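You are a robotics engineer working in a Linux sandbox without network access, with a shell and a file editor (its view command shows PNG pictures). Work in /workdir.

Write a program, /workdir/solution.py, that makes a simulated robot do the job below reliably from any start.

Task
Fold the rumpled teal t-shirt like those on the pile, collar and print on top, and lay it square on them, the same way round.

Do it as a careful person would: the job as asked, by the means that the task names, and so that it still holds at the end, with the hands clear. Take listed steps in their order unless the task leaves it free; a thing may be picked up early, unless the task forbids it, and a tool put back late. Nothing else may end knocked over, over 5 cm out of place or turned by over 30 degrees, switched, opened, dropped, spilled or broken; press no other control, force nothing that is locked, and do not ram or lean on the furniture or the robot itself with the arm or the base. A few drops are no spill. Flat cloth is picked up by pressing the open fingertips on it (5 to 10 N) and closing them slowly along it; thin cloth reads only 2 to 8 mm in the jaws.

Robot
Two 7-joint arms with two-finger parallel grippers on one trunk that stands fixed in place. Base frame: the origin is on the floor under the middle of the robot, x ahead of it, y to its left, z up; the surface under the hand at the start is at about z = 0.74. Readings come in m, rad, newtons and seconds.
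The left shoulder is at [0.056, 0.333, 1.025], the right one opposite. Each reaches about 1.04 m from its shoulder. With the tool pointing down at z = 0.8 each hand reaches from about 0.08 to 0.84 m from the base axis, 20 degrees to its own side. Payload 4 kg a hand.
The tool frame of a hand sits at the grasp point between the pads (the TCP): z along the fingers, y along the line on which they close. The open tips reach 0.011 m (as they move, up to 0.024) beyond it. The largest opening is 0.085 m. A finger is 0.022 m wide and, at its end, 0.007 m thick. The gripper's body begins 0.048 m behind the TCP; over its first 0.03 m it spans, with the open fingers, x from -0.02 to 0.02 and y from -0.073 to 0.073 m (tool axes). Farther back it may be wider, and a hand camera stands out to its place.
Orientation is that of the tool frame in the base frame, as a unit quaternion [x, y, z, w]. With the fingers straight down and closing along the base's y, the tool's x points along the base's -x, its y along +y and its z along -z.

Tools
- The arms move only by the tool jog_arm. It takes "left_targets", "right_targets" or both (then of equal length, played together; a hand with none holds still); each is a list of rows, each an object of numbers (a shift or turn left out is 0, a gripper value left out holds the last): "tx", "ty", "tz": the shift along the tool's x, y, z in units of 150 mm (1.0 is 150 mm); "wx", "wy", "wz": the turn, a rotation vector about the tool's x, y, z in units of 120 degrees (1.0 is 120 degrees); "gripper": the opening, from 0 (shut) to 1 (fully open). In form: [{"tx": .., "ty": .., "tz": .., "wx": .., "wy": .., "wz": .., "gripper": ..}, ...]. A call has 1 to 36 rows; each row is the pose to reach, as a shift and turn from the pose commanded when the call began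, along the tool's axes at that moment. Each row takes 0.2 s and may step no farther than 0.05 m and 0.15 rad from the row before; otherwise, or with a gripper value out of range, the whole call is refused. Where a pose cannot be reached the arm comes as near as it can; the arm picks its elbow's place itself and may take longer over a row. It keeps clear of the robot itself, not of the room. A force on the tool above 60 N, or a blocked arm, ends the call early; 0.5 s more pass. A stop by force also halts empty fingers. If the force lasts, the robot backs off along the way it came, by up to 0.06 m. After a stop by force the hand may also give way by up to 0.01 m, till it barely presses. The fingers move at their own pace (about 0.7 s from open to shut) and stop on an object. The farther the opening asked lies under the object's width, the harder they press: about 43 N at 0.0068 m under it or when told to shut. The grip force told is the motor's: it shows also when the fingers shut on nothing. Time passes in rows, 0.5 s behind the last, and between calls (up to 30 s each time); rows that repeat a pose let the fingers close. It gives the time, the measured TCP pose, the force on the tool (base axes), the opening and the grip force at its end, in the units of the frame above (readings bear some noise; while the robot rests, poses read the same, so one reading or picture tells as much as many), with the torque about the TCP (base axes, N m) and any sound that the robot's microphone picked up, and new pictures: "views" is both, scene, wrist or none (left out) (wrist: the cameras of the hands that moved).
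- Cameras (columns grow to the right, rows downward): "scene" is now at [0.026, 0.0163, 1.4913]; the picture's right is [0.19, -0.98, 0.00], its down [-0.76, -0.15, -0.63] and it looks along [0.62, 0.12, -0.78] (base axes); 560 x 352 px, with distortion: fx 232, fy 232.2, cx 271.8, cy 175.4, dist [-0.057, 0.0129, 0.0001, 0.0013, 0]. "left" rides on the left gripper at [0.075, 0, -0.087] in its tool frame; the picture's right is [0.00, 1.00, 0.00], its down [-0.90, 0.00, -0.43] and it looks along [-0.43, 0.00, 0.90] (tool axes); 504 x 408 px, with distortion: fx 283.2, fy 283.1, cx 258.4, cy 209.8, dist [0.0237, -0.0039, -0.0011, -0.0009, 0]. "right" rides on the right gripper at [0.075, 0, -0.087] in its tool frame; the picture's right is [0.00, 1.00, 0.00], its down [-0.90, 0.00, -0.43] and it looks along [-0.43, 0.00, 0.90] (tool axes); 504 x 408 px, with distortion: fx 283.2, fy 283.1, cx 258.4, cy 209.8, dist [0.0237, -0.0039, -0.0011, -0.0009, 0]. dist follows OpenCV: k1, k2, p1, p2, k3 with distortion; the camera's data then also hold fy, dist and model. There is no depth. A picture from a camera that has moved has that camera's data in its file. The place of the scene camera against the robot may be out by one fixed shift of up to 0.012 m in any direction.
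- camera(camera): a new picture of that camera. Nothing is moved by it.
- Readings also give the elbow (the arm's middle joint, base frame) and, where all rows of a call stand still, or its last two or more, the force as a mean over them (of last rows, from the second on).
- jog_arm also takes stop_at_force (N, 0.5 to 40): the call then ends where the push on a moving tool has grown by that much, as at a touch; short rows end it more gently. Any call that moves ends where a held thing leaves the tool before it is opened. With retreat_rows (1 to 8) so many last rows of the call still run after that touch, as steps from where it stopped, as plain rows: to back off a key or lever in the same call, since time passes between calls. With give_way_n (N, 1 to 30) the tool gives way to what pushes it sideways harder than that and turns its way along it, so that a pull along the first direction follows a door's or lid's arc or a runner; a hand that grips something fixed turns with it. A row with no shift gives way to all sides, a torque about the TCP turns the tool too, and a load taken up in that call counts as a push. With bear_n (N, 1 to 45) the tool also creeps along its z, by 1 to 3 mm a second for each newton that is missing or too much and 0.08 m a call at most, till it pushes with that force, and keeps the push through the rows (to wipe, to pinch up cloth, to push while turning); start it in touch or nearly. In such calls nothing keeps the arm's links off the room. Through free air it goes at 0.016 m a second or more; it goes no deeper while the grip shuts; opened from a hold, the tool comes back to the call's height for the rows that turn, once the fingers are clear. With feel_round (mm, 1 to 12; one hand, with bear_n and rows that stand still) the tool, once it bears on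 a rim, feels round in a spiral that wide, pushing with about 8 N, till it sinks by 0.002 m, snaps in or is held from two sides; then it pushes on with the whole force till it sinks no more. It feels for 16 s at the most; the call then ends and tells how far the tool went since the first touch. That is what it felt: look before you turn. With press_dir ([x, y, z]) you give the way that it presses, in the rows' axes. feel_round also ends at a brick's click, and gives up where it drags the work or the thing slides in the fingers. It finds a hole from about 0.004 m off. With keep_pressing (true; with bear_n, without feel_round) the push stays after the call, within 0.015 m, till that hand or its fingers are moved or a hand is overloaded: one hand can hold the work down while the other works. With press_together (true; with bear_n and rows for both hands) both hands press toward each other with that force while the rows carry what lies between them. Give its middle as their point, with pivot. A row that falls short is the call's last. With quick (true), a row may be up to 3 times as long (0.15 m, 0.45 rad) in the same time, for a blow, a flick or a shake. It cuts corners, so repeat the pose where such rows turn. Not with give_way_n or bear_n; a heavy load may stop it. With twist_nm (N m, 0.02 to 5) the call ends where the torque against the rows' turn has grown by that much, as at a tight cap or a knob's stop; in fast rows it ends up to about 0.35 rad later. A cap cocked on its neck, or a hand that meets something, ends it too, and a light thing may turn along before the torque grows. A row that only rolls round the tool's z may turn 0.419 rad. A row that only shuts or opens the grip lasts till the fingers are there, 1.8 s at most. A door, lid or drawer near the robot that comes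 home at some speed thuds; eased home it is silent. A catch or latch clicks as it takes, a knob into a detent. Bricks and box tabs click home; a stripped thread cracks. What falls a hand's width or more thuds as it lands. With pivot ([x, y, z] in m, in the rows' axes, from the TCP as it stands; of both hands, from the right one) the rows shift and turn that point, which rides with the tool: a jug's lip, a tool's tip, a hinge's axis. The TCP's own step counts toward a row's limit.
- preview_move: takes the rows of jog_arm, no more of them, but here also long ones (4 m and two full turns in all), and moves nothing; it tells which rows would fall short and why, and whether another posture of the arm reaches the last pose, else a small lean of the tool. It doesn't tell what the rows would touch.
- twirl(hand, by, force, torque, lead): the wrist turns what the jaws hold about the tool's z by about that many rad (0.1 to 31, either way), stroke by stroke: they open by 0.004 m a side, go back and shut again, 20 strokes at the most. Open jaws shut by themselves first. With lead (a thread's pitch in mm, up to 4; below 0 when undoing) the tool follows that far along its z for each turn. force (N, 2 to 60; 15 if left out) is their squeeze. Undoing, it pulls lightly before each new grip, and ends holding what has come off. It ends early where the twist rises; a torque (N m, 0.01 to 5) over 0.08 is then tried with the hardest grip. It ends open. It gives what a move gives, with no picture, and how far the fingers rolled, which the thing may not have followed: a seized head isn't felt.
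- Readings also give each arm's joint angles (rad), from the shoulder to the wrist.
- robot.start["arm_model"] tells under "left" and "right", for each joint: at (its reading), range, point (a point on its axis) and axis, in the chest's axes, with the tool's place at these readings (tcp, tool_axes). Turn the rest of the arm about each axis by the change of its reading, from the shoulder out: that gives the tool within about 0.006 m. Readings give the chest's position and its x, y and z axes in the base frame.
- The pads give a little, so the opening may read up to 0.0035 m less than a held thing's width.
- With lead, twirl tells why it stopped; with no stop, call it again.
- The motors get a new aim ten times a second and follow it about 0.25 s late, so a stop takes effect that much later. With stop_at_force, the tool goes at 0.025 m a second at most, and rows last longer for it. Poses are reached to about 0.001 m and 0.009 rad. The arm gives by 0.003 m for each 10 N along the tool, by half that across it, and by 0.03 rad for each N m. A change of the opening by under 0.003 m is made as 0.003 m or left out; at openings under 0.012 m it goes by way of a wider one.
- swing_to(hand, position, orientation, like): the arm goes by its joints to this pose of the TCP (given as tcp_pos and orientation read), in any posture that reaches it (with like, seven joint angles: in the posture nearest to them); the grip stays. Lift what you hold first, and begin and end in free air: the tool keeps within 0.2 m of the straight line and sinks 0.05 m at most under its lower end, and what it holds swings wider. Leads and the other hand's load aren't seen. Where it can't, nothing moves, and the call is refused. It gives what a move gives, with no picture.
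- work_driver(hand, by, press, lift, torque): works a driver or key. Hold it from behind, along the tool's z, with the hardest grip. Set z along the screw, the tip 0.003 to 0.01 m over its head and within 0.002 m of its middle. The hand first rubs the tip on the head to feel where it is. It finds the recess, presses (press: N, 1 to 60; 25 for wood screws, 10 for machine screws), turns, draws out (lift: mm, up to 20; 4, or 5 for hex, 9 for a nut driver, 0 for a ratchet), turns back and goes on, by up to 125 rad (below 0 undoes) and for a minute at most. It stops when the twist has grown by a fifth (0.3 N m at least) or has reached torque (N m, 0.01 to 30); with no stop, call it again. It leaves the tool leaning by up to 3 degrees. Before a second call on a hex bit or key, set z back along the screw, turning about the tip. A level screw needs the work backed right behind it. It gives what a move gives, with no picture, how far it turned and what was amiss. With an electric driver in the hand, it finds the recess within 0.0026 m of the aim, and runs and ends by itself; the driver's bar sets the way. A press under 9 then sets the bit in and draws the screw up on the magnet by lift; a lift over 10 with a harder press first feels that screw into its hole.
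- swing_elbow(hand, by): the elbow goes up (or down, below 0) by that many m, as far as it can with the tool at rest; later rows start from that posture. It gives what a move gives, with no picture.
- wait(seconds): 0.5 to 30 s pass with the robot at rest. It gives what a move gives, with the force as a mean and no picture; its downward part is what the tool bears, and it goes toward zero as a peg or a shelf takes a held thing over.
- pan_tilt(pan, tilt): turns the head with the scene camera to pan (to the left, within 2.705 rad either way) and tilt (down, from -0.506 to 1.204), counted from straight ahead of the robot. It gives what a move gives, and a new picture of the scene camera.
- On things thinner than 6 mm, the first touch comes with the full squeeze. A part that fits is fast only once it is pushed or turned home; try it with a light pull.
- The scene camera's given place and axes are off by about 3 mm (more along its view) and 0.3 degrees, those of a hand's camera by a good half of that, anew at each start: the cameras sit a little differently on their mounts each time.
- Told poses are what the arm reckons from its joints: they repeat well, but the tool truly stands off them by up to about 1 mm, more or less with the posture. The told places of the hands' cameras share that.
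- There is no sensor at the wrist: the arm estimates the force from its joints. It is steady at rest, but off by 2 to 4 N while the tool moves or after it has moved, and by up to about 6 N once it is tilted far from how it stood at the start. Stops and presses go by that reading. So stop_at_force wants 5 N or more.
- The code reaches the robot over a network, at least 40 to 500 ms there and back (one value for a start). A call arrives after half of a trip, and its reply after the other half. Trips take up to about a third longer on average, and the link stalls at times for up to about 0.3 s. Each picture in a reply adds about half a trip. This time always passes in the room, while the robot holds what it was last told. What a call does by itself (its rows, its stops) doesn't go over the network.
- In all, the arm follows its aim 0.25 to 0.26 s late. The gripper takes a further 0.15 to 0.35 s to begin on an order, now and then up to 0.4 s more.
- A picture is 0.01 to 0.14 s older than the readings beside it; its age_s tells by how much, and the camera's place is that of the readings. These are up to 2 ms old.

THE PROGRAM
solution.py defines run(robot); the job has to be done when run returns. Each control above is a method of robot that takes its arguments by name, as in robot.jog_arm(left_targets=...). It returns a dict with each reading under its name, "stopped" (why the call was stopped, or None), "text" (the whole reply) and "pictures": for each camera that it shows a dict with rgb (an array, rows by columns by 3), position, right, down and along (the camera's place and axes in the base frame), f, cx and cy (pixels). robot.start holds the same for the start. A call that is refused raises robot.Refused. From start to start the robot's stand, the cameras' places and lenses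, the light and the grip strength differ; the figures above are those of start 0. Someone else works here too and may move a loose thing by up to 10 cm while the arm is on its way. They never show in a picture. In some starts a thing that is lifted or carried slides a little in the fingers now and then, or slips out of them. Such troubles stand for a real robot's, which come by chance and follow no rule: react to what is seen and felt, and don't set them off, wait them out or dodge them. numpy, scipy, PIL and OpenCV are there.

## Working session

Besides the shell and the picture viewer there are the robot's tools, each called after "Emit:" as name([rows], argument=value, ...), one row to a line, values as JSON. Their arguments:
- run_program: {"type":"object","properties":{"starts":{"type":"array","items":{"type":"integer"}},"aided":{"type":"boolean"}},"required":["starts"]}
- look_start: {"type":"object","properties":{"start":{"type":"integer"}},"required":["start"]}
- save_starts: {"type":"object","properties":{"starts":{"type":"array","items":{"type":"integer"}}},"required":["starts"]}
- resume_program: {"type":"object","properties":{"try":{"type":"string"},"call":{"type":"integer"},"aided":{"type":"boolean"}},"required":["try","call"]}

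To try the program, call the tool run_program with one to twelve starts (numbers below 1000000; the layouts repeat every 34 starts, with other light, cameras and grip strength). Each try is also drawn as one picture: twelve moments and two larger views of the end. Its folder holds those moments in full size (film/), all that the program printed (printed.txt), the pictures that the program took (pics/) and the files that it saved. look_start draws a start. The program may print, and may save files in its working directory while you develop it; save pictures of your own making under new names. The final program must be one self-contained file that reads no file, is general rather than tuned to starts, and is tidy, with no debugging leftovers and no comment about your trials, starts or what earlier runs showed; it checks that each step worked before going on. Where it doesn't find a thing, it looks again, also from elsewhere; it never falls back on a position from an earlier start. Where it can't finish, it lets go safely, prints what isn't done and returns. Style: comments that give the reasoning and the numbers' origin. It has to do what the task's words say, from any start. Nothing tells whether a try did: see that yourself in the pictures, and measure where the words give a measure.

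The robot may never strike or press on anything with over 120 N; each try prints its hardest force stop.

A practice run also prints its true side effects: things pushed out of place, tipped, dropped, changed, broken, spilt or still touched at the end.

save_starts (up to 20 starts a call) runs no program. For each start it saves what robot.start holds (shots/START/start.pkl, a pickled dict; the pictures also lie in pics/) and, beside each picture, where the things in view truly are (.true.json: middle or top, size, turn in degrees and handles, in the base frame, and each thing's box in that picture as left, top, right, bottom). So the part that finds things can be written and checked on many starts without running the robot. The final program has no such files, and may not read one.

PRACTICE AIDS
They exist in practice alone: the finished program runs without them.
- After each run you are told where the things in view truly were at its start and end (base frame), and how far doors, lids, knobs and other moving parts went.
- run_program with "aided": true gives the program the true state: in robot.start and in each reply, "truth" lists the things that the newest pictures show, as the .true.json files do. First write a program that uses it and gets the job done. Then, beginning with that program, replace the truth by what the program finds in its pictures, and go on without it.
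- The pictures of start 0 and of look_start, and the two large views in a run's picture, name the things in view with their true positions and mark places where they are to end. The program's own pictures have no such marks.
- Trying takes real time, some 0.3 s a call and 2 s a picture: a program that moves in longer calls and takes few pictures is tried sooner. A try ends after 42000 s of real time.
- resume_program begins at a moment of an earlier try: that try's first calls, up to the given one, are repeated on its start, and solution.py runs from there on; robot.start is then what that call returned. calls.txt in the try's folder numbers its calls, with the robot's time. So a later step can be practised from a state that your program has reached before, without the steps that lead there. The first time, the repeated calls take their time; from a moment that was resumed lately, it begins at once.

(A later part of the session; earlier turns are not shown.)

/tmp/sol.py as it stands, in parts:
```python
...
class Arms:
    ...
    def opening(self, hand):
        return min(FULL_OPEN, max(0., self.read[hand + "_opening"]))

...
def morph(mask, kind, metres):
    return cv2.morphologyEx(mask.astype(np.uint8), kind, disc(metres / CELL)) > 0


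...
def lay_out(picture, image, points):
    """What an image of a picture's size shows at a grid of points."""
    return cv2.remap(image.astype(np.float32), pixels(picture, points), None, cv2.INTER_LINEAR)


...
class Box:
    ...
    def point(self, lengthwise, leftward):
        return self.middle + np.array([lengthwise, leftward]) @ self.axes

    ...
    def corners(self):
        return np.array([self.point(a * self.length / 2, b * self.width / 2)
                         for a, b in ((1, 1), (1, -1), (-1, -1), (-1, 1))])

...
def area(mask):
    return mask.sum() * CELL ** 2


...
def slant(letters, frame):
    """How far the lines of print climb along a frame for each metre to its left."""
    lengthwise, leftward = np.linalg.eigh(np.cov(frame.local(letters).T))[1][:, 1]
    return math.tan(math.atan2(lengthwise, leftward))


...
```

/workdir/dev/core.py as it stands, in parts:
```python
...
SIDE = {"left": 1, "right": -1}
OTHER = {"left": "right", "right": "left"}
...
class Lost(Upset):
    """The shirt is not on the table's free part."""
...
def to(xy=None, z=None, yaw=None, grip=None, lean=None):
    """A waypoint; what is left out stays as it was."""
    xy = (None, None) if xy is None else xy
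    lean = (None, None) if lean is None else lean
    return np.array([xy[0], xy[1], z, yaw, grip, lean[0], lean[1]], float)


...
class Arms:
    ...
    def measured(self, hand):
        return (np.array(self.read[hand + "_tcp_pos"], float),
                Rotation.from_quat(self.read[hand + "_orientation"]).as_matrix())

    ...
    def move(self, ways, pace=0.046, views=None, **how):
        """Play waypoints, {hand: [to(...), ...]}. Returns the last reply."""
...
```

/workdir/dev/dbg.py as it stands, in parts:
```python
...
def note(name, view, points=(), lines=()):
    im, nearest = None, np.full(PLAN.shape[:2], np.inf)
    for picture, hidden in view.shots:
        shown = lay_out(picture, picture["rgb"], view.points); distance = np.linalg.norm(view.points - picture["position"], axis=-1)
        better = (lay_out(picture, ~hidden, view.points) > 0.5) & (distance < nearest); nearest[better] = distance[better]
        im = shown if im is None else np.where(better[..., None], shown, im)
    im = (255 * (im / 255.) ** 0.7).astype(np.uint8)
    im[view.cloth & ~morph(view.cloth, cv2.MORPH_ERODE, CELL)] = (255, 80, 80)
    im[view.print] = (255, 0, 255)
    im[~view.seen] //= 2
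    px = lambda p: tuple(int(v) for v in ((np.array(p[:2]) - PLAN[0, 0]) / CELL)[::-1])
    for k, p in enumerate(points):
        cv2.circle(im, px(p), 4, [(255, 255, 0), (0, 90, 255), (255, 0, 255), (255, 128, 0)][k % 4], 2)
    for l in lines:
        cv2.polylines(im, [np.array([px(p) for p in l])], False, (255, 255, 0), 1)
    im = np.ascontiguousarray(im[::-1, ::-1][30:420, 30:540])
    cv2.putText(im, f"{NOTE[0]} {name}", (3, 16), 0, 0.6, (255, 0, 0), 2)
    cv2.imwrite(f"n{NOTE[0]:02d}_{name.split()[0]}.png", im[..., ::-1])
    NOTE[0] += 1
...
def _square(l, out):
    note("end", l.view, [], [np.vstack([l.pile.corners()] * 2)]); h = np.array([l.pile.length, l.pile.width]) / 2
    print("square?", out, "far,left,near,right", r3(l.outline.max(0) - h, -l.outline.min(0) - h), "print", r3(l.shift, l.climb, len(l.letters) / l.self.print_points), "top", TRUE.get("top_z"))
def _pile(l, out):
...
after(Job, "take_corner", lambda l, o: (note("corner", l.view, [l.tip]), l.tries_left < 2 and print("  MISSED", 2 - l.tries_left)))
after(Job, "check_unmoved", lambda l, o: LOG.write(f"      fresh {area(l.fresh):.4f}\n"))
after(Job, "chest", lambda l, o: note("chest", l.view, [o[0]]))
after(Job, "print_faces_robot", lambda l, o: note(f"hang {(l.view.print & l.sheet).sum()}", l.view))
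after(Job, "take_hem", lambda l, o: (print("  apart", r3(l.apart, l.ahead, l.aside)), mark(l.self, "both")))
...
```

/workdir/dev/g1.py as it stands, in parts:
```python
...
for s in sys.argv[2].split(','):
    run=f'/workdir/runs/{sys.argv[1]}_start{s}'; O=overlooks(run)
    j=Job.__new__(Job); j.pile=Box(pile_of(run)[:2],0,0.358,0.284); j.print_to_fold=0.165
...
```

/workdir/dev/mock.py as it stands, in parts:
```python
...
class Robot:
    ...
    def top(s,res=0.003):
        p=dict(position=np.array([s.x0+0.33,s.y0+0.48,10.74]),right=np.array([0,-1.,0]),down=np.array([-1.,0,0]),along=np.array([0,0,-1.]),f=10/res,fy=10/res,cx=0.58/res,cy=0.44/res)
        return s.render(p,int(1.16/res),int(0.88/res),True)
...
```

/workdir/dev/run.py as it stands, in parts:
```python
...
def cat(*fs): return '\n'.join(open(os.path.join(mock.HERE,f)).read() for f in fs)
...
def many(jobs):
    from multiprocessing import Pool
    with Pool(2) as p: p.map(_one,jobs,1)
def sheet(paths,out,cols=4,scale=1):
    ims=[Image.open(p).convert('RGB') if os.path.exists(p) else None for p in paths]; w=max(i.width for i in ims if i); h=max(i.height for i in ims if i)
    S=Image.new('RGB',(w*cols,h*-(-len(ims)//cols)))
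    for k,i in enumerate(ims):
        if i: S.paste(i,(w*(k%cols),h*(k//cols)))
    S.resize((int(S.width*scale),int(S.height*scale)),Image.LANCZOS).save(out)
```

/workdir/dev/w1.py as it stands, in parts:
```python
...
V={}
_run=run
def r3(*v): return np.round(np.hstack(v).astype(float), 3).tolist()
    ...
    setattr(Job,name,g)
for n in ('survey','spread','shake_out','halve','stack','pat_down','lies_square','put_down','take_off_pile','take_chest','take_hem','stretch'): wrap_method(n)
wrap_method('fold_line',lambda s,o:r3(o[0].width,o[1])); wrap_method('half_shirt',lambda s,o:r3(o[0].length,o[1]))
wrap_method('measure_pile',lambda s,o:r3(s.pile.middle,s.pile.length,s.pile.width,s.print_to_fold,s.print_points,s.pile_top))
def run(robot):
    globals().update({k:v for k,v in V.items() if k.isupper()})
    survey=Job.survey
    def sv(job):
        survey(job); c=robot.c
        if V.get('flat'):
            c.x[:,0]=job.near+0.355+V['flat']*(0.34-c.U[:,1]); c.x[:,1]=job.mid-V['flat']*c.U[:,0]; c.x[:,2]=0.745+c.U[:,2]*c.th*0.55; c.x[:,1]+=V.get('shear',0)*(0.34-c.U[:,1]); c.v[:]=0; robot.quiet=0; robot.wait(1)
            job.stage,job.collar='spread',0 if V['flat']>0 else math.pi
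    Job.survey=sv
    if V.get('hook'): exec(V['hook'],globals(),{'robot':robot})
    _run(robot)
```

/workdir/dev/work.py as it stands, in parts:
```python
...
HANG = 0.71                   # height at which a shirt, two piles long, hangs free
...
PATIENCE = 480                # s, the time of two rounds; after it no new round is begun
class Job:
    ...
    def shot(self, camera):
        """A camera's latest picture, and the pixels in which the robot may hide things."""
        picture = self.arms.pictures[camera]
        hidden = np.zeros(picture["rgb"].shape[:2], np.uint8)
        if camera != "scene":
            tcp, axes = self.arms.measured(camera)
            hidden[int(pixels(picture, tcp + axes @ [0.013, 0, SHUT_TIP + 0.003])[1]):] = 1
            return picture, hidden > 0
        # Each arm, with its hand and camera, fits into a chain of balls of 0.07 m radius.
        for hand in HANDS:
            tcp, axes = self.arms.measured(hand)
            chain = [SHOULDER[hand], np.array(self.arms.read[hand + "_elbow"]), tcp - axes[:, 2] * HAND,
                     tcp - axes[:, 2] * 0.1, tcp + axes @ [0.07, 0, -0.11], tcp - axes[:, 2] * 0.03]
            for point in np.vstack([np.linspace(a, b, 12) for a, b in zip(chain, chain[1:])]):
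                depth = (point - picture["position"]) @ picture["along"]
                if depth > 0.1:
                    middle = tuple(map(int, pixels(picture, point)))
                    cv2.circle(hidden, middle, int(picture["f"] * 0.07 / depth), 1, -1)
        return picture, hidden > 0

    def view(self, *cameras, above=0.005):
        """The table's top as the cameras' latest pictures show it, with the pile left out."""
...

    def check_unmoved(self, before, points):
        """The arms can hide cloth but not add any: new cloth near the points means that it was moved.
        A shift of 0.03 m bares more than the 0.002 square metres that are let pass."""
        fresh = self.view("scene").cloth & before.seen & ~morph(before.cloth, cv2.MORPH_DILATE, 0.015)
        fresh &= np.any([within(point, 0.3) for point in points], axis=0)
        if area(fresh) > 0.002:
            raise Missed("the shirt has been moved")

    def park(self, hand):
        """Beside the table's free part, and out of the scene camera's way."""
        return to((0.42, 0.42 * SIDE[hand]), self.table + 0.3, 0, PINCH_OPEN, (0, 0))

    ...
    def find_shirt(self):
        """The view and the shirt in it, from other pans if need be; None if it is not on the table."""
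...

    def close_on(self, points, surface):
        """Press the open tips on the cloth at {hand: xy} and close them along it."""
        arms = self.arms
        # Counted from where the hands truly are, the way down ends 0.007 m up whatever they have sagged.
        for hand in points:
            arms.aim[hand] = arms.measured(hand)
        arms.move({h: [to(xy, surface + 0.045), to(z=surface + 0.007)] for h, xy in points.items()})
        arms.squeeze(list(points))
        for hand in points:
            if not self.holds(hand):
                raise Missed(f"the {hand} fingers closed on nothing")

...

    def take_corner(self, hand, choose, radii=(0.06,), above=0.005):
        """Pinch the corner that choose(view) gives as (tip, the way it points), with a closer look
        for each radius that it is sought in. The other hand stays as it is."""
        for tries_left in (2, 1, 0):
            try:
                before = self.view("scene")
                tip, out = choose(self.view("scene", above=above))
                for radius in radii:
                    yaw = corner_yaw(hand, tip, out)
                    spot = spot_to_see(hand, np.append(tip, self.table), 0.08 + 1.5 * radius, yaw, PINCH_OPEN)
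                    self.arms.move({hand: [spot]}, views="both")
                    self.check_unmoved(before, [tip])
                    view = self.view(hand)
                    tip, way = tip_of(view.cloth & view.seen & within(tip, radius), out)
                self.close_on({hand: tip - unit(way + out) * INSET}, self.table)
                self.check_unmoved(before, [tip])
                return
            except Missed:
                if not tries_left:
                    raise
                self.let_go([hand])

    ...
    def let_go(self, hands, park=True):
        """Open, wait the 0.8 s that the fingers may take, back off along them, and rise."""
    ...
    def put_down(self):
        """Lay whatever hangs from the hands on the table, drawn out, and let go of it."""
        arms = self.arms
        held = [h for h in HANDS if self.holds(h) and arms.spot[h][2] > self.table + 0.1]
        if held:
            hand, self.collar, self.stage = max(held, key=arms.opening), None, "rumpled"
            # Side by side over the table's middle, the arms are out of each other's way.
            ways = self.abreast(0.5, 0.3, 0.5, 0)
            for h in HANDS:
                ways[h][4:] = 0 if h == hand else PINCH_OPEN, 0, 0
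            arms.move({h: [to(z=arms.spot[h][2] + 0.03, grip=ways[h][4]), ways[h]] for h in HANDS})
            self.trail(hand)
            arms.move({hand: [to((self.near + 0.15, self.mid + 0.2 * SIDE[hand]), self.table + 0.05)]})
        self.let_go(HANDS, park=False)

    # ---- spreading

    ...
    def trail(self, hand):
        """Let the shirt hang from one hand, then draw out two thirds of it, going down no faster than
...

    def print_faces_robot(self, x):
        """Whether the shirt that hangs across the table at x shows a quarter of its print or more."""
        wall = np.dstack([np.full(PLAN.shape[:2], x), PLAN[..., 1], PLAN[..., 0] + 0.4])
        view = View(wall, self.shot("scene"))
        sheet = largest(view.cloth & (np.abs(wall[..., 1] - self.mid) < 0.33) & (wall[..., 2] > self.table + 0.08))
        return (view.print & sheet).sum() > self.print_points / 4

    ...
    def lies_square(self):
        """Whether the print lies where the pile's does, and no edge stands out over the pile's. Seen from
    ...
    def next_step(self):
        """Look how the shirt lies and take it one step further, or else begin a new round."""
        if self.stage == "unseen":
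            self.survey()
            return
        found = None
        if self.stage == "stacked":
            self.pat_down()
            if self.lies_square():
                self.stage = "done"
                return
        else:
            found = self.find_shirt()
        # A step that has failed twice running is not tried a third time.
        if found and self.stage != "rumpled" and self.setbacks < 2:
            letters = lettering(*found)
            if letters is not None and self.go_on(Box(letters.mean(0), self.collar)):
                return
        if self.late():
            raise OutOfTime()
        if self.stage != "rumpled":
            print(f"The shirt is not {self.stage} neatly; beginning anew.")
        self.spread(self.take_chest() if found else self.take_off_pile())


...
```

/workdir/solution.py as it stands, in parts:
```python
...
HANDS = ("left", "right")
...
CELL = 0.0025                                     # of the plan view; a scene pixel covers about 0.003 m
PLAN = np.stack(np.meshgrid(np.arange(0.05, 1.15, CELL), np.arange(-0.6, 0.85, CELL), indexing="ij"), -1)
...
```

View /workdir/dev/t.png

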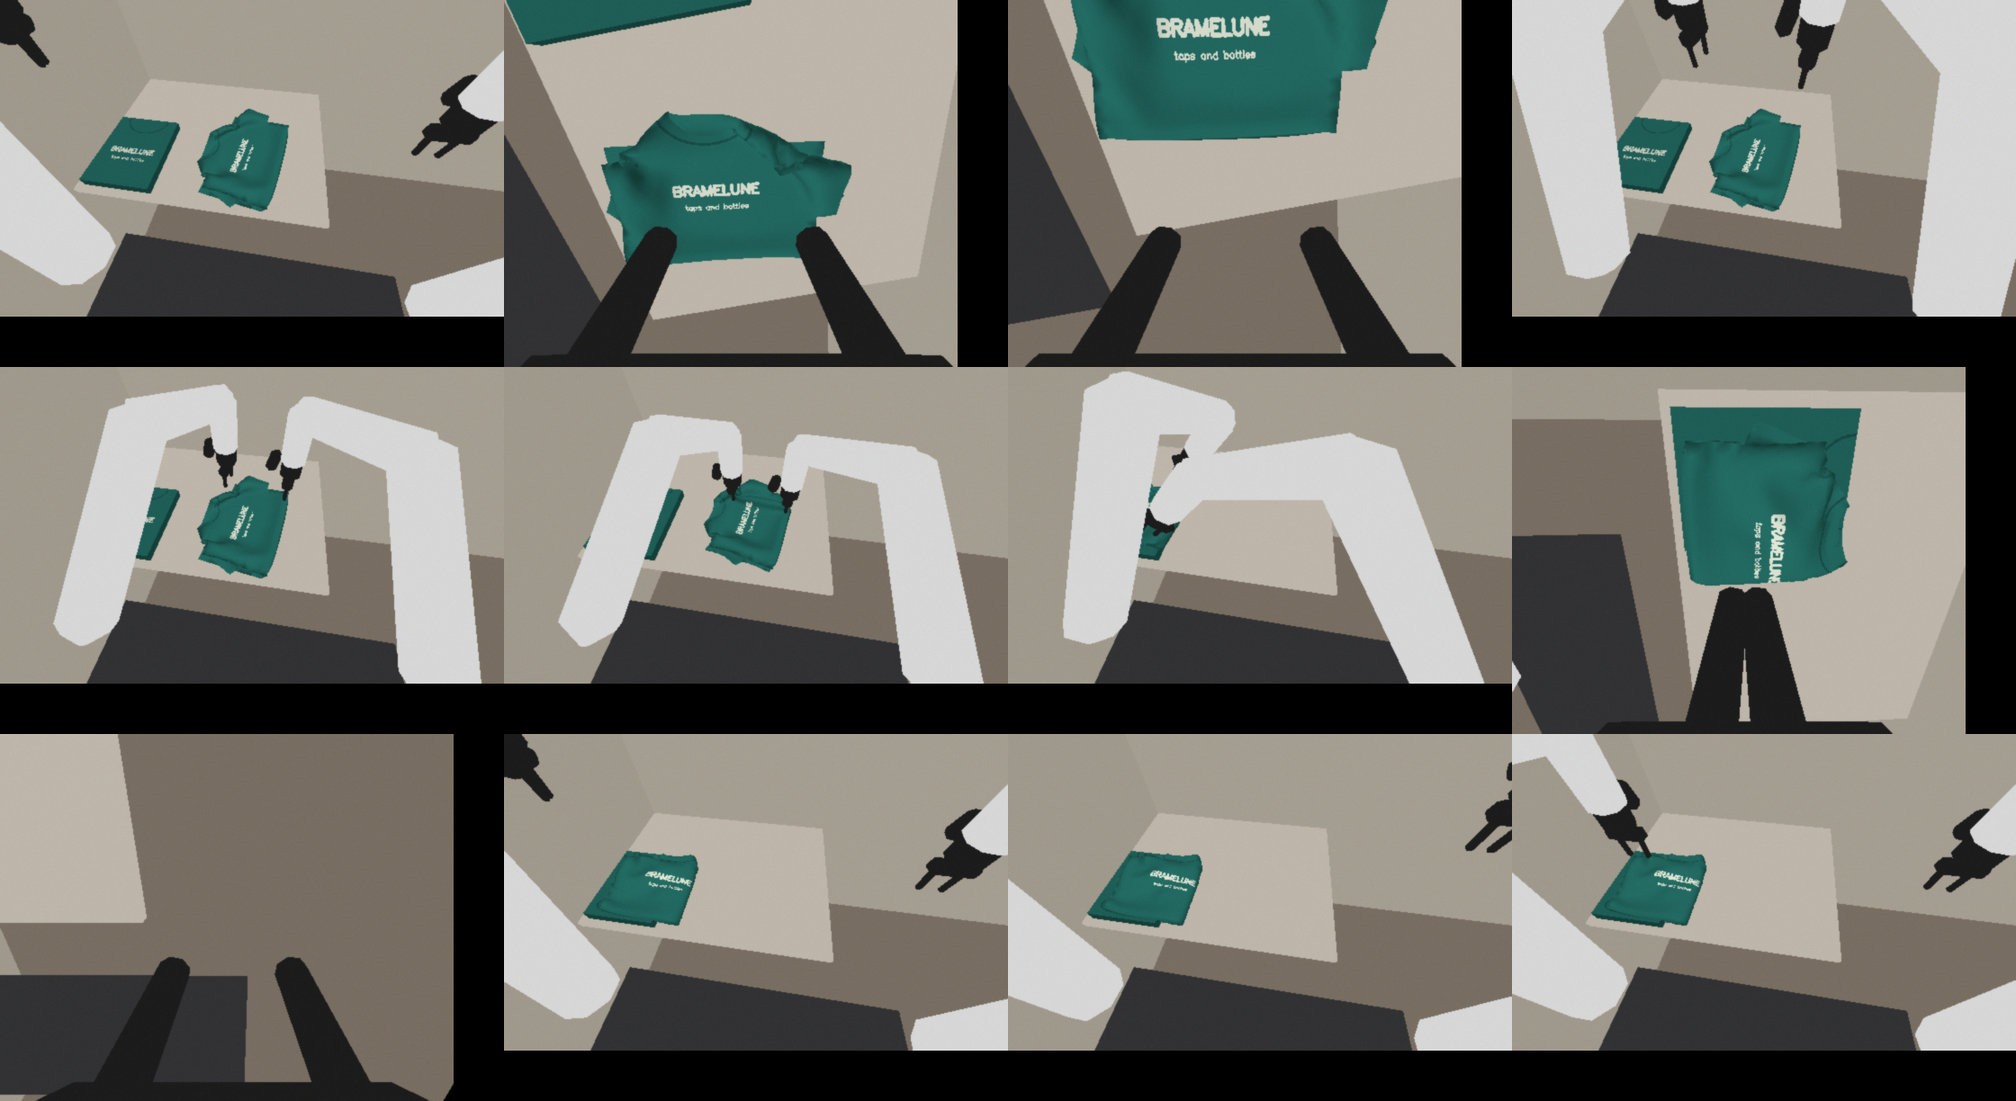

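```bash
cd /workdir/dev; cat > k2.py <<'E'
from run import *
S=cat('core.py','work.py','w1.py')
J=[((S,14,0),dict(name='c',V=dict(flat=-1,PATIENCE=170))),((S,1,1),dict(name='d',slip=0.02,V=dict(PATIENCE=200)))]
many(J)
E
nohup python k2.py > /tmp/k2.out 2>&1 &
cd ../runs/014_start35; ls; head -c 1500 calls.txt; echo; tail -5 calls.txt; ls pics | wc -l; cat pics/$(ls pics | grep json | tail -1) | head -c 800; ls film
```

```text
calls.txt
film
film.png
log.txt
n00_pile.png
n01_shoulders.png
n02_chest.png
n03_chest.png
n04_corner.png
n05_toward.png
n06_corner.png
n07_toward.png
n08_toward.png
n09_corner.png
n10_hang.png
n11_shoulders.png
n12_shoulders.png
n13_flat.png
n14_flat.png
n15_half.png
n16_pile.png
n17_half.png
n18_end.png
n19_end.png
pics
printed.txt
solution.py
1 8.7 s swing_to
2 17.0 s swing_to
3 18.3 s pan_tilt
4 21.4 s jog_arm
5 24.4 s jog_arm
6 26.5 s jog_arm
7 27.9 s jog_arm
8 30.2 s jog_arm
9 32.8 s jog_arm
10 37.1 s jog_arm
11 40.9 s jog_arm
12 44.9 s jog_arm
13 47.1 s jog_arm
14 48.8 s jog_arm
15 52.5 s jog_arm
16 60.8 s jog_arm
17 65.0 s jog_arm
18 67.7 s jog_arm
19 71.5 s jog_arm
20 75.6 s jog_arm
21 80.7 s jog_arm
22 81.9 s jog_arm
23 86.1 s jog_arm
24 89.7 s jog_arm
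25 93.1 s jog_arm
26 95.2 s jog_arm
27 98.4 s jog_arm
28 103.5 s jog_arm
29 106.8 s jog_arm
30 107.8 s jog_arm
31 110.3 s jog_arm
32 115.8 s jog_arm
33 121.4 s jog_arm
34 122.5 s jog_arm
35 125.4 s jog_arm
36 128.7 s jog_arm
37 131.3 s jog_arm
38 134.5 s jog_arm
39 138.5 s jog_arm
40 140.8 s jog_arm
41 141.8 s jog_arm
42 142.9 s jog_arm
43 147.4 s jog_arm
44 152.8 s jog_arm
45 154.6 s jog_arm
46 158.3 s jog_arm
47 161.0 s jog_arm
48 162.5 s jog_arm
49 165.8 s jog_arm
50 168.3 s jog_arm
51 169.7 s jog_arm
52 173.9 s jog_arm
53 178.3 s jog_arm
54 184.1 s jog_arm
55 185.9 s jog_arm
56 189.3 s jog_arm
57 193.5 s jog_arm
58 196.5 s jog_arm
59 198.7 s jog_arm
60 202.6 s jog_arm
61 206.2 s jog_arm
62 212.4 s jog_arm
63 214.3 s wait
64 217.6 s jog_arm
65 221.1 s jog_arm
66 224.3 s jog_arm
67 227.1 s jog_arm
68 230.9 s jog_arm
69 237.8 s jog_arm
70 240.3 s jog_arm
71 242.1 s jog_arm
72 243.7 s jog_arm
73 246.2 s jog_arm
74 248.1 s jog_arm
75 249.5 s jog_arm
76 251.9 s jog_arm
77 253.3 s jog_arm
78 259.3 s jog_arm

74 248.1 s jog_arm
75 249.5 s jog_arm
76 251.9 s jog_arm
77 253.3 s jog_arm
78 259.3 s jog_arm
200
{"position": [0.0227, 0.0119, 1.4863], "right": [0.1501, -0.9887, 0.0], "down": [-0.8045, -0.1222, -0.5812], "along": [0.5746, 0.0873, -0.8138], "f": 262.0, "cx": 271.8, "cy": 175.4, "fy": 262.2, "dist": [-0.057, 0.0129, 0.0001, 0.0013, 0], "model": "radial", "age_s": 0.048}00_0s.png
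01_45s.png
02_76s.png
03_116s.png
04_153s.png
05_174s.png
06_189s.png
07_212s.png
08_238s.png
09_248s.png
10_252s.png
11_260s.png
```

```bash
cd /workdir/dev; cat > w2.py <<'E'


# ================================================================ development log (changes no decision)
import time, sys
T0, NOTE, LOG, V = time.time(), [0], open("log.txt", "w"), {}
def r3(*v): return np.round(np.hstack(v).astype(float), 3).tolist()
class Spy:
    def __init__(s, robot): s.r, s.start, s.Refused, s.n = robot, robot.start, robot.Refused, 0
    def call(s, name, **k):
        extra = name == "jog_arm" and "views" not in k
        if extra: k["views"] = "scene"
        r = getattr(s.r, name)(**k); s.n += 1
        if extra: r = dict(r); r["pictures"] = {}
        t = " ".join(f"{h[0].upper()}{r3(r[h + '_tcp_pos'])} F{np.round(r[h + '_wrist_force']).astype(int).tolist()} o{r[h + '_opening'] * 1000:.1f}" for h in HANDS if h + "_tcp_pos" in r)
        LOG.write(f"{s.n} [{r.get('clock')}|{time.time() - T0:.0f}] {t} {r.get('stopped') or ''}\n")
        LOG.write(f"      q {[np.round(r.get(h + '_joint angles', 0), 2).tolist() for h in HANDS]}\n"); LOG.flush()
        return r
    def jog_arm(s, **k): return s.call("jog_arm", **k)
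    def swing_to(s, **k): return s.call("swing_to", **k)
    def pan_tilt(s, **k): return s.call("pan_tilt", **k)
    def wait(s, **k): return s.call("wait", **k)
def note(name, view, points=(), lines=()):
    im, nearest = None, np.full(PLAN.shape[:2], np.inf)
    for picture, hidden in view.shots:
        shown = lay_out(picture, picture["rgb"], view.points); distance = np.linalg.norm(view.points - picture["position"], axis=-1)
        better = (lay_out(picture, ~hidden, view.points) > 0.5) & (distance < nearest); nearest[better] = distance[better]
        im = shown if im is None else np.where(better[..., None], shown, im)
    im = (255 * (im / 255.) ** 0.7).astype(np.uint8)
    im[view.cloth & ~morph(view.cloth, cv2.MORPH_ERODE, CELL)] = (255, 80, 80)
    im[~view.seen] //= 2
    px = lambda p: tuple(int(v) for v in ((np.array(p[:2]) - PLAN[0, 0]) / CELL)[::-1])
    for k, p in enumerate(points): cv2.circle(im, px(p), 4, [(255, 255, 0), (0, 90, 255), (255, 0, 255), (255, 128, 0)][k % 4], 2)
    for l in lines: cv2.polylines(im, [np.array([px(p) for p in l])], False, (255, 255, 0), 1)
    im = np.ascontiguousarray(im[::-1, ::-1][30:420, 30:540])
    cv2.putText(im, f"{NOTE[0]} {name}", (3, 16), 0, 0.6, (255, 0, 0), 2)
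    cv2.imwrite(f"n{NOTE[0]:02d}_{name.split()[0]}.png", im[..., ::-1]); NOTE[0] += 1
LAST = {}
def say(*a): LOG.write("== " + " ".join(map(str, a)) + "\n"); LOG.flush()
def after(owner, name, report):
    f = owner[name] if isinstance(owner, dict) else getattr(owner, name); code = f.__code__
    def g(*a, **k):
        got, old = {}, sys.gettrace()
        def tracer(frame, event, arg):
            if frame.f_code is not code: return None
            sys.settrace(lambda *x: None); frame.f_trace_lines = False
            def local(fr, ev, ar):
                if ev == "return": got.update(fr.f_locals)
                return local
            return local
        sys.settrace(tracer)
        try: out = f(*a, **k)
        except Upset as e: say(name, "raised", repr(e)[:150]); raise
        finally:
            if old is None: sys.settrace(None)
        try: report(type("L", (), got), out)
        except Exception as e: say("report", name, repr(e))
        return out
    if isinstance(owner, dict): owner[name] = g
    else: setattr(owner, name, g)
def _pile(l, out):
    j = l.self; note("pile", l.view, [l.letters.mean(0)], [np.vstack([j.pile.corners()] * 2)])
    say("table", r3(j.table, j.near, j.right), "pile", r3(j.pile_top, j.pile.middle, j.pile.angle, j.pile.length, j.pile.width, j.print_to_fold, j.print_points))
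def _square(l, out):
    note("end", l.view, [], [np.vstack([l.pile.corners()] * 2)]); h = np.array([l.pile.length, l.pile.width]) / 2; o = l.pile.local(PLAN[l.mask])
    say("square?", out, "far,left,near,right", r3(o.max(0) - h, -o.min(0) - h), "print", r3(l.shift, slant(l.letters, l.pile), len(l.letters) / l.self.print_points))
after(Job, "overlook", lambda l, o: LAST.update(view=l.view))
after(globals(), "shoulders", lambda l, o: (say("shoulders", bool(o), r3(l.collar), o and r3(np.linalg.norm(o[0] - o[1]))), note("shoulders", LAST["view"], [l.middle, *(o or [])])))
after(Job, "fold_line", lambda l, o: (say("flat", r3(o[1]), "width,twist,climb,taper,stray,aside,ahead,below", np.round(l.flaws, 2).tolist(), "w", r3(l.line.width)), note("flat", LAST["view"], [l.letters.mean(0)], [l.line.corners()])))
after(Job, "half_shirt", lambda l, o: (say("half", r3(o[1]), "extra,climb,stray,aside", r3(l.extra, slant(l.letters, l.half), l.stray, l.aside)), note("half", LAST["view"], [l.middle], [[l.half.point(0, 0.25), l.half.point(0, -0.25)]])))
after(Job, "lies_square", _square); after(Job, "measure_pile", _pile)
after(Job, "close_on", lambda l, o: say("grip", [round(l.arms.opening(h) * 1000, 1) for h in l.points]))
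after(Job, "stretch", lambda l, o: say("span", round(o, 3)))
after(Job, "take_corner", lambda l, o: (note("corner", l.view, [l.tip]), l.tries_left < 2 and say("MISSED", 2 - l.tries_left)))
after(Job, "check_unmoved", lambda l, o: LOG.write(f"      fresh {area(l.fresh):.4f}\n"))
after(Job, "chest", lambda l, o: l.view.points[0, 0, 2] > 0 and note("chest", l.view, [o[0]]))
after(Job, "print_faces_robot", lambda l, o: note(f"hang {(l.view.print & l.sheet).sum()}", l.view))
after(Job, "take_hem", lambda l, o: say("hem", r3(l.ahead, l.aside), "tries", l._ + 1))
for _n in ("spread", "shake_out", "halve", "stack", "pat_down", "put_down", "take_off_pile"):
    after(Job, _n, lambda l, o, _n=_n: say(_n, "->", o, l.self.stage, round(l.self.arms.read["clock"])))
_run = run
def run(robot):
    globals().update({k: v for k, v in V.items() if k.isupper()})
    _run(Spy(robot))
E
sleep 420; cat /tmp/m/c/printed.txt /tmp/m/d/printed.txt; cat /tmp/k2.out
```

```text
   [ measure_pile 31 unseen [0.404, 0.465, 0.359, 0.281, 0.158, 871.0, 0.78] ]
   [ survey 31 rumpled  ]
   [ stretch 48 spread 0.3441401400914522 ]
   [ shake_out 59 spread True ]
   [ fold_line 63 spread [0.445, 0.272] ]
   [ stretch 73 spread 0.3920755605783188 ]
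   [ halve 86 halved True ]
   [ measure_pile 89 halved [0.405, 0.465, 0.356, 0.281, 0.155, 876.0, 0.78] ]
   [ half_shirt 93 halved [0.367, 0.531] ]
   [ stack 121 stacked True ]
   [ pat_down 137 stacked  ]
   [ lies_square 142 stacked False ]
The shirt is not stacked neatly; beginning anew.
   [ take_off_pile 152 stacked left ]
  !!MOCK 162.2 arms close together (np.float64(0.011509280674400692), 3, 2)
  !!MOCK 163.2 arms close together (np.float64(0.012334306999717388), 3, 1)
  !!MOCK 166.2 arms close together (np.float64(0.013784158689163557), 3, 1)
   [ stretch 171 rumpled 0.2896178975604011 ]
   [ stretch 190 rumpled 0.21832653367840266 ]
   [ take_hem raised Missed('there is no cloth where a corner should be') ]
   [ spread raised Missed('there is no cloth where a corner should be') ]
Setback: there is no cloth where a corner should be
   [ put_down 238 rumpled  ]
   [ put_down 250 rumpled  ]
Not done: the shirt is neither folded nor laid square on the pile.
END clock 251 active 171 real 433
   [ measure_pile 30 unseen [0.455, 0.465, 0.356, 0.281, 0.155, 877.0, 0.78] ]
   [ survey 30 rumpled  ]
   [ take_chest 53 rumpled right ]
  !!MOCK 73.4 slip left
   [ stretch raised Upset('a held thing left the tool') ]
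   [ take_hem raised Upset('a held thing left the tool') ]
   [ spread raised Upset('a held thing left the tool') ]
Setback: a held thing left the tool
   [ put_down 87 rumpled  ]
   [ take_chest raised Lost('the shirt is not to be seen on the table') ]
Setback: the shirt is not to be seen on the table
   [ put_down 92 rumpled  ]
   [ take_off_pile raised Missed('the left fingers closed on nothing') ]
Setback: the left fingers closed on nothing
   [ put_down 105 rumpled  ]
   [ take_off_pile raised Missed('the left fingers closed on nothing') ]
Setback: the left fingers closed on nothing
   [ put_down 118 rumpled  ]
   [ take_off_pile raised Missed('the left fingers closed on nothing') ]
Setback: the left fingers closed on nothing
   [ put_down 131 rumpled  ]
   [ take_off_pile raised Missed('the left fingers closed on nothing') ]
Setback: the left fingers closed on nothing
   [ put_down 144 rumpled  ]
Not done: the shirt is neither folded nor laid square on the pile.
END clock 145 active 53 real 139
```

View /tmp/m/d/film.png

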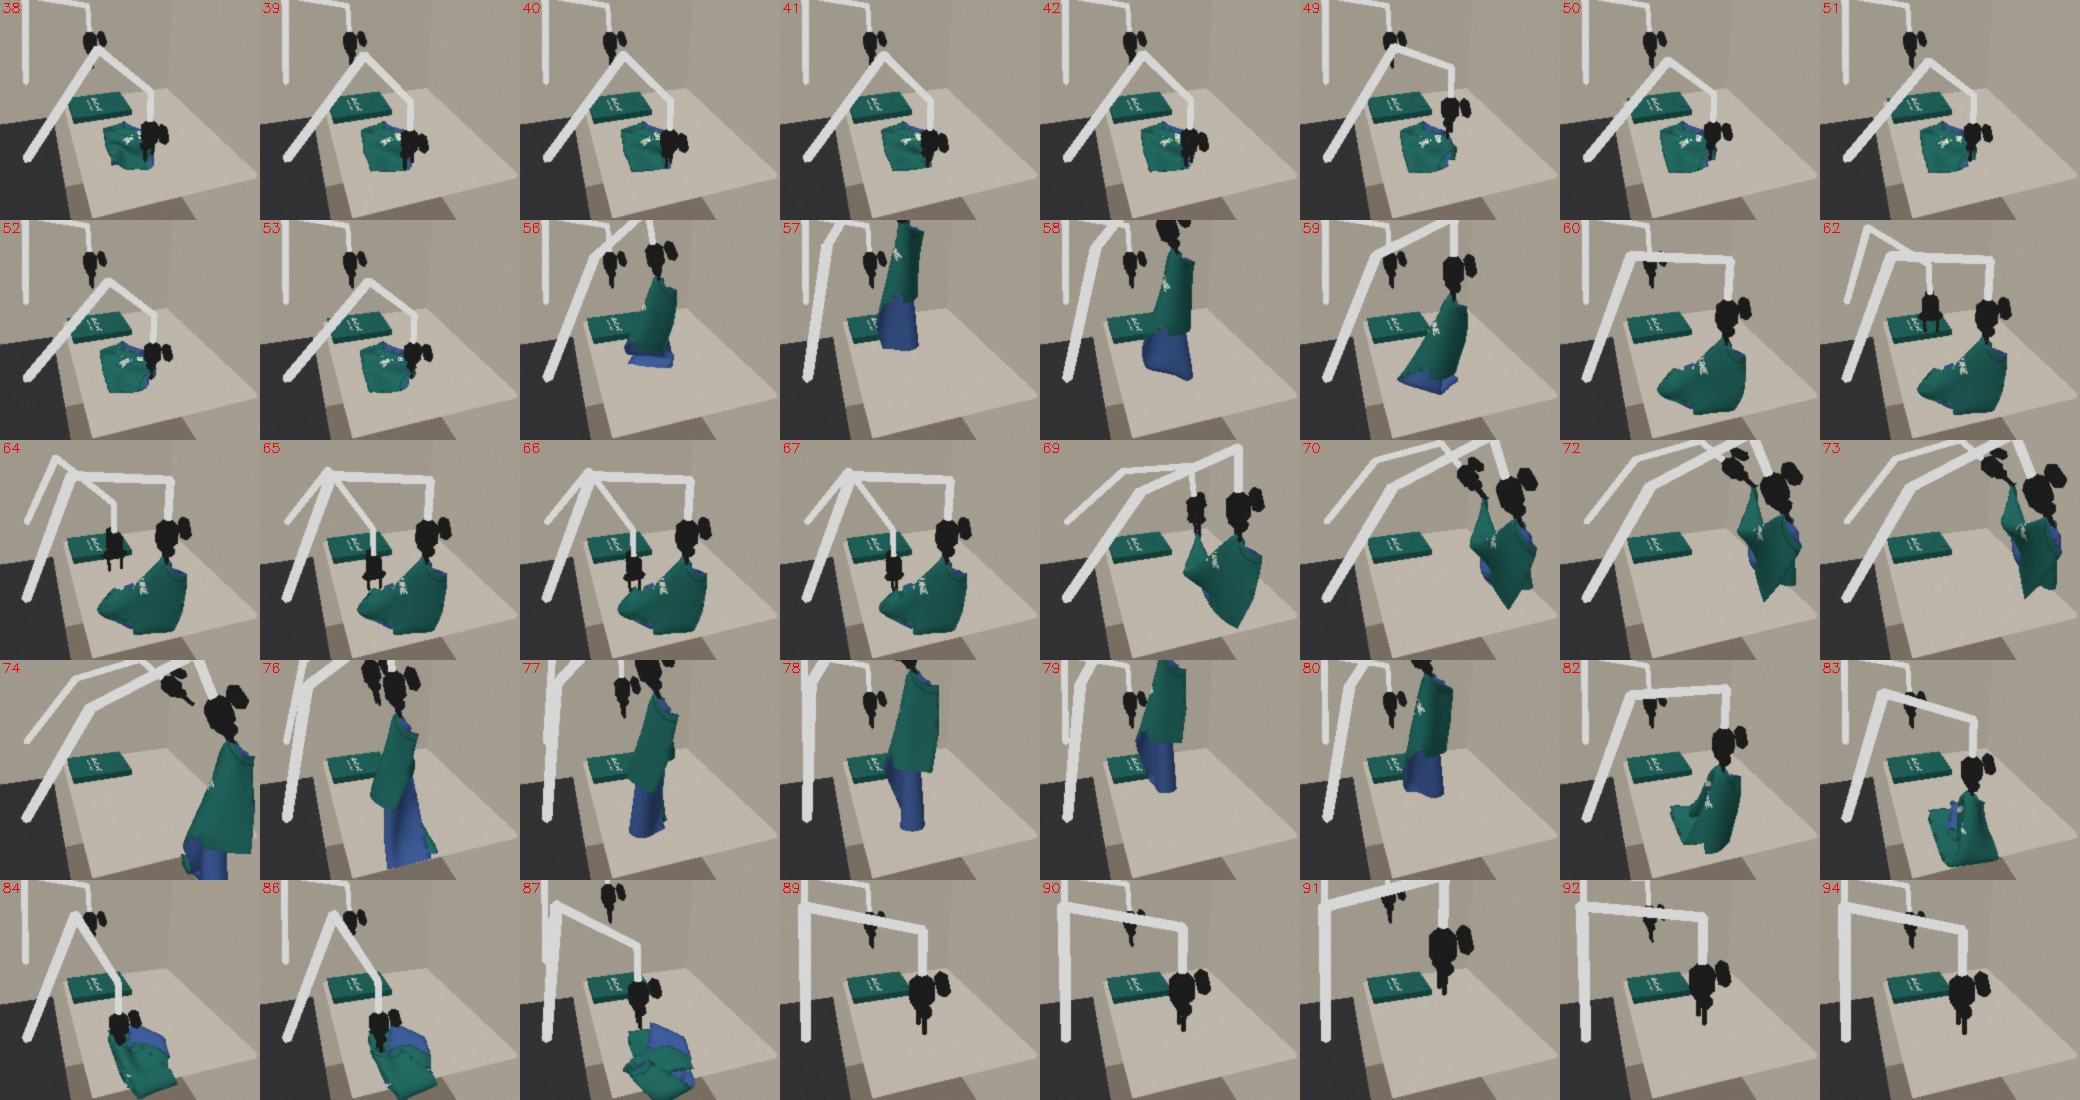

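View /tmp/m/c/film.png

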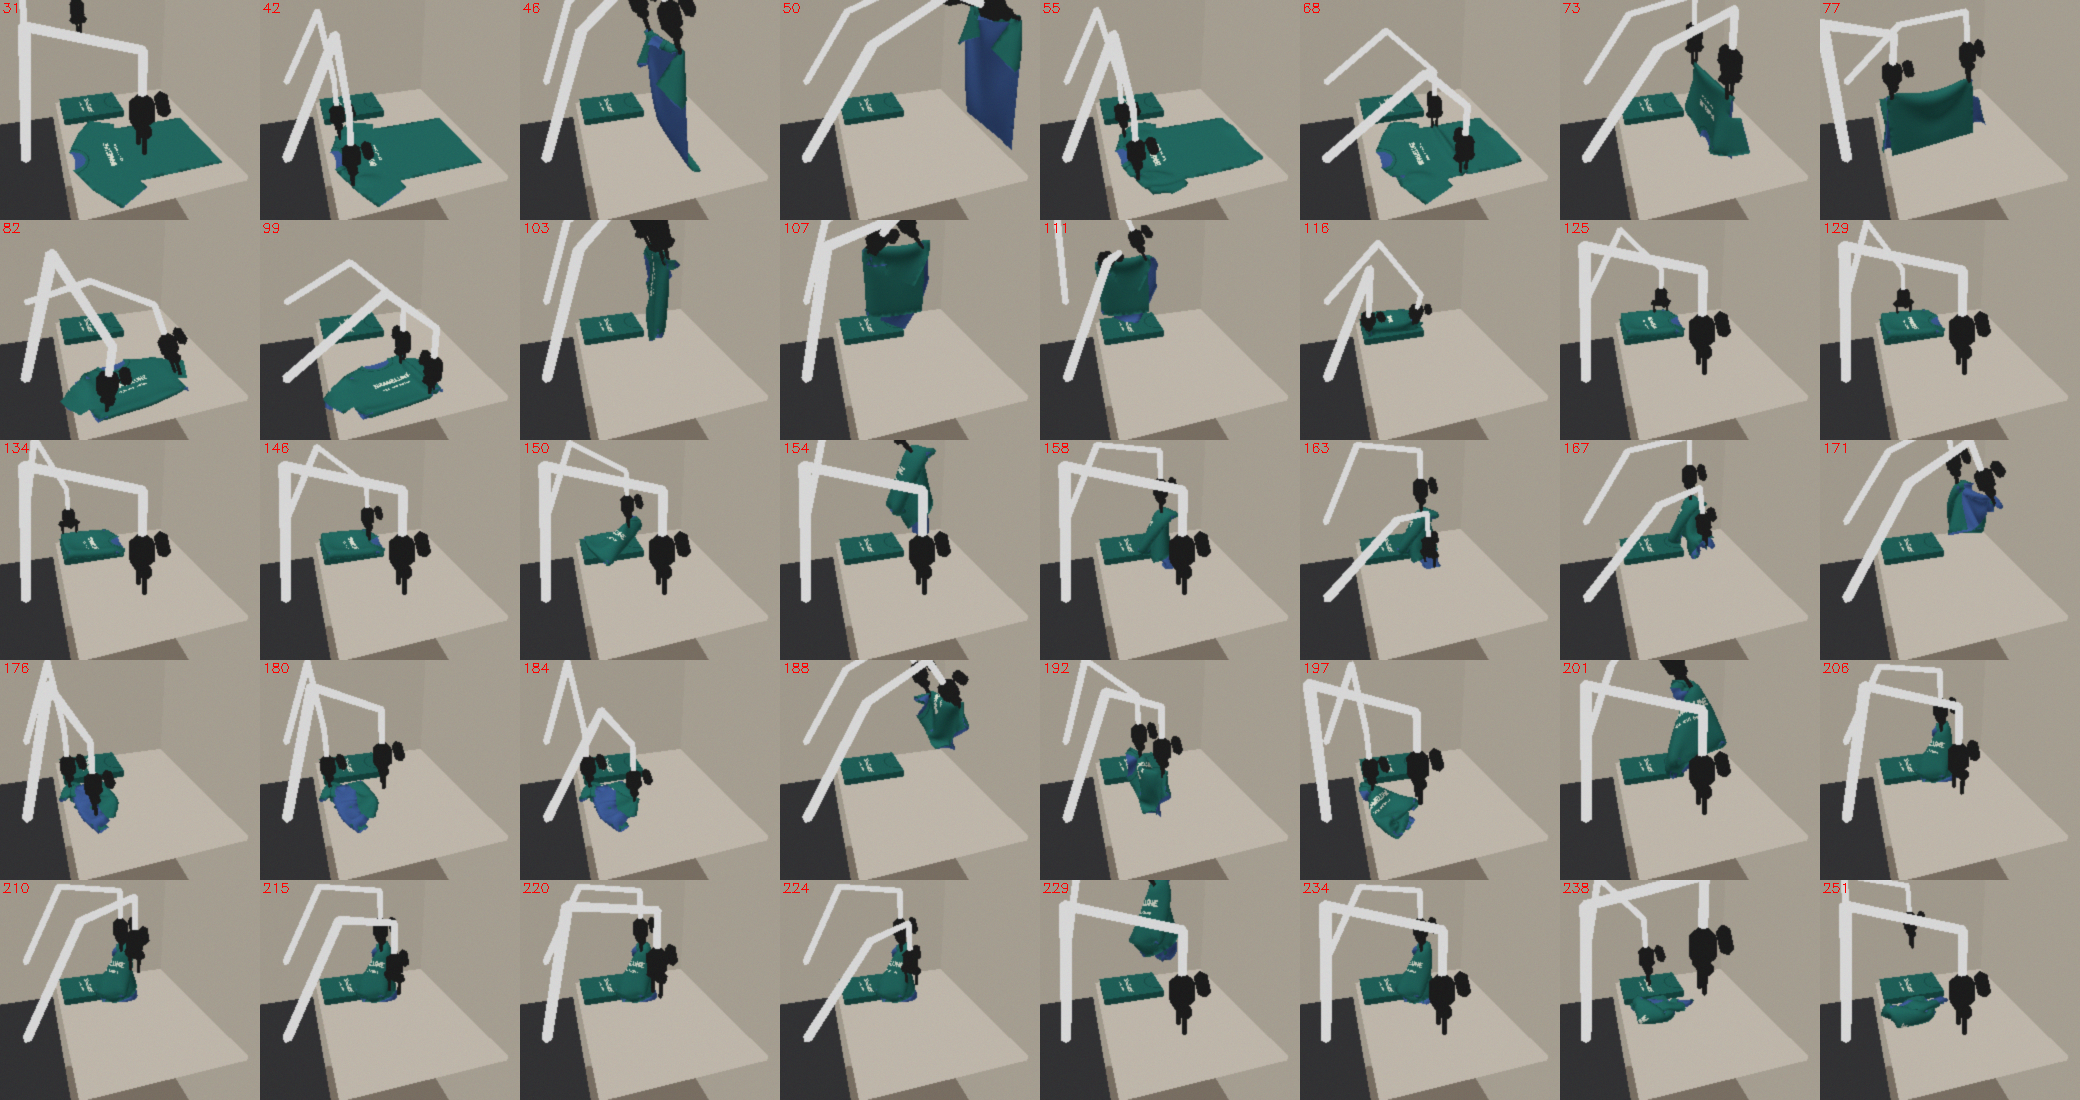

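```bash
cd /workdir/dev; python - <<'E'
s=open('work.py').read()
old=s[s.index("            self.trail(hand)\n            arms.move({hand: [to((self.near + 0.15"):s.index("        self.let_go(HANDS, park=False)\n\n    # ---- spreading")]
new="""            # It comes to lie aslant, with 0.17 m or more between its line and the edges or the pile.
            way = [to((0.64, self.mid - 0.15 * SIDE[hand]), self.table + HANG),
                   to((self.near + 0.17, self.mid + 0.15 * SIDE[hand]), self.table + 0.05)]
            arms.move({hand: way, OTHER[hand]: [self.park(OTHER[hand])] * 2})
"""
s=s.replace(old,new)
old="""        else:
            found = self.find_shirt()
"""
new="""        else:
            found = self.find_shirt()
            if not found and self.lies_square():
                raise Lost("the shirt is neither on the table nor on the pile")
"""
assert old in s; s=s.replace(old,new)
open('work.py','w').write(s)
E
cat > k3.py <<'E'
from run import *
S=cat('core.py','work.py','w1.py').replace('_run=run','_run0=run').replace('    _run(robot)','    _run1(robot)')
W=cat('w2.py').replace('V = time.time(), [0], open("log.txt", "w"), {}','_V = time.time(), [0], open("log.txt", "w"), {}')
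S=cat('core.py','work.py')+W.replace('_run = run','_run0 = run').replace('_run(Spy','_run0(Spy')+cat('w1.py').replace("for n in ('survey'","for n in ('survey',) or ('survey'")
J=[((S,14,0),dict(name='c',V=dict(flat=-1,PATIENCE=10))),((S,1,1),dict(name='d',slip=0.02,V=dict(PATIENCE=150)))]
many(J)
E
timeout 570 python k3.py; for n in c d; do cat /tmp/m/$n/printed.txt; grep == /tmp/m/$n/log.txt; done
```

```text
   [ measure_pile 31 unseen [0.404, 0.465, 0.359, 0.281, 0.158, 873.0, 0.78] ]
   [ survey 31 rumpled  ]
   [ fold_line 63 spread [0.445, 0.397] ]
   [ measure_pile 89 halved [0.405, 0.465, 0.356, 0.281, 0.155, 879.0, 0.78] ]
   [ half_shirt 93 halved [0.368, 0.589] ]
Not done: the shirt lies on the pile, but not neatly.
END clock 148 active 75 real 213
== table [0.74, 0.2, -0.365] pile [0.78, 0.404, 0.465, 0.0, 0.359, 0.281, 0.158, 873.0]
== shoulders True [0.197] [0.364]
== grip [3.0, 3.0]
== span 0.344
== shake_out -> True spread 59
== flat [0.397] width,twist,climb,taper,stray,aside,ahead,below [0.1, 0.01, 0.0, 0.0, 0.08, 0.2, 0.4, -0.43] w [0.445]
== grip [3.0, 3.0]
== span 0.392
== halve -> True halved 86
== table [0.74, 0.2, -0.365] pile [0.78, 0.405, 0.465, 0.0, 0.356, 0.281, 0.155, 879.0]
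== half [0.589] extra,climb,stray,aside [0.012, 0.01, 0.001, 0.005]
== grip [3.0, 3.0]
== stack -> True stacked 121
== pat_down -> None stacked 137
== square? False far,left,near,right [0.019, -0.001, -0.001, 0.037] print [0.031, -0.081, 0.15, 0.741]
== put_down -> None stacked 145
   [ measure_pile 30 unseen [0.455, 0.465, 0.356, 0.281, 0.155, 877.0, 0.78] ]
   [ survey 30 rumpled  ]
  !!MOCK 73.4 slip right
Setback: a held thing left the tool
  !!MOCK 110.8 slip right
Setback: a held thing left the tool
  !!MOCK 168.9 overstretched by 0.065
  !!MOCK 170.1 overstretched by 0.092
  !!MOCK 170.9 overstretched by 0.101
  !!MOCK 171.1 slip left
Setback: a held thing left the tool
Not done: the shirt is neither folded nor laid square on the pile.
END clock 187 active 134 real 337
== table [0.74, 0.248, -0.375] pile [0.78, 0.455, 0.465, 0.0, 0.356, 0.281, 0.155, 877.0]
== grip [3.0]
== check_unmoved raised Missed('the shirt has been moved')
== grip [3.0]
== MISSED 1
== grip [3.0]
== stretch raised Upset('a held thing left the tool')
== take_hem raised Upset('a held thing left the tool')
== spread raised Upset('a held thing left the tool')
== put_down -> None rumpled 84
== grip [3.0]
== grip [3.0]
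== stretch raised Upset('a held thing left the tool')
== take_hem raised Upset('a held thing left the tool')
== spread raised Upset('a held thing left the tool')
== put_down -> None rumpled 122
== grip [3.0]
== grip [3.0]
== span 0.48
== grip [3.0]
== hem [0.299, 0.089] tries 1
== stretch raised Upset('a held thing left the tool')
== spread raised Upset('a held thing left the tool')
== put_down -> None rumpled 182
== put_down -> None rumpled 186
```

```bash
cd /workdir/dev; python - <<'E'
from run import *
import glob
sheet(glob.glob('/tmp/m/c/n*_end.png')+['/tmp/m/c/top.png']+sorted(glob.glob('/tmp/m/c/pics/*_left.png'))[-1:]+['/tmp/m/d/top.png'],'/workdir/dev/t.png',4)
E
grep -h fresh ../runs/014_start*/log.txt | sort | uniq -c | sort -k3 | tail -8
```

```text
    157       fresh 0.0000
      3       fresh 0.0001
      1       fresh 0.0004
      1       fresh 0.0007
```

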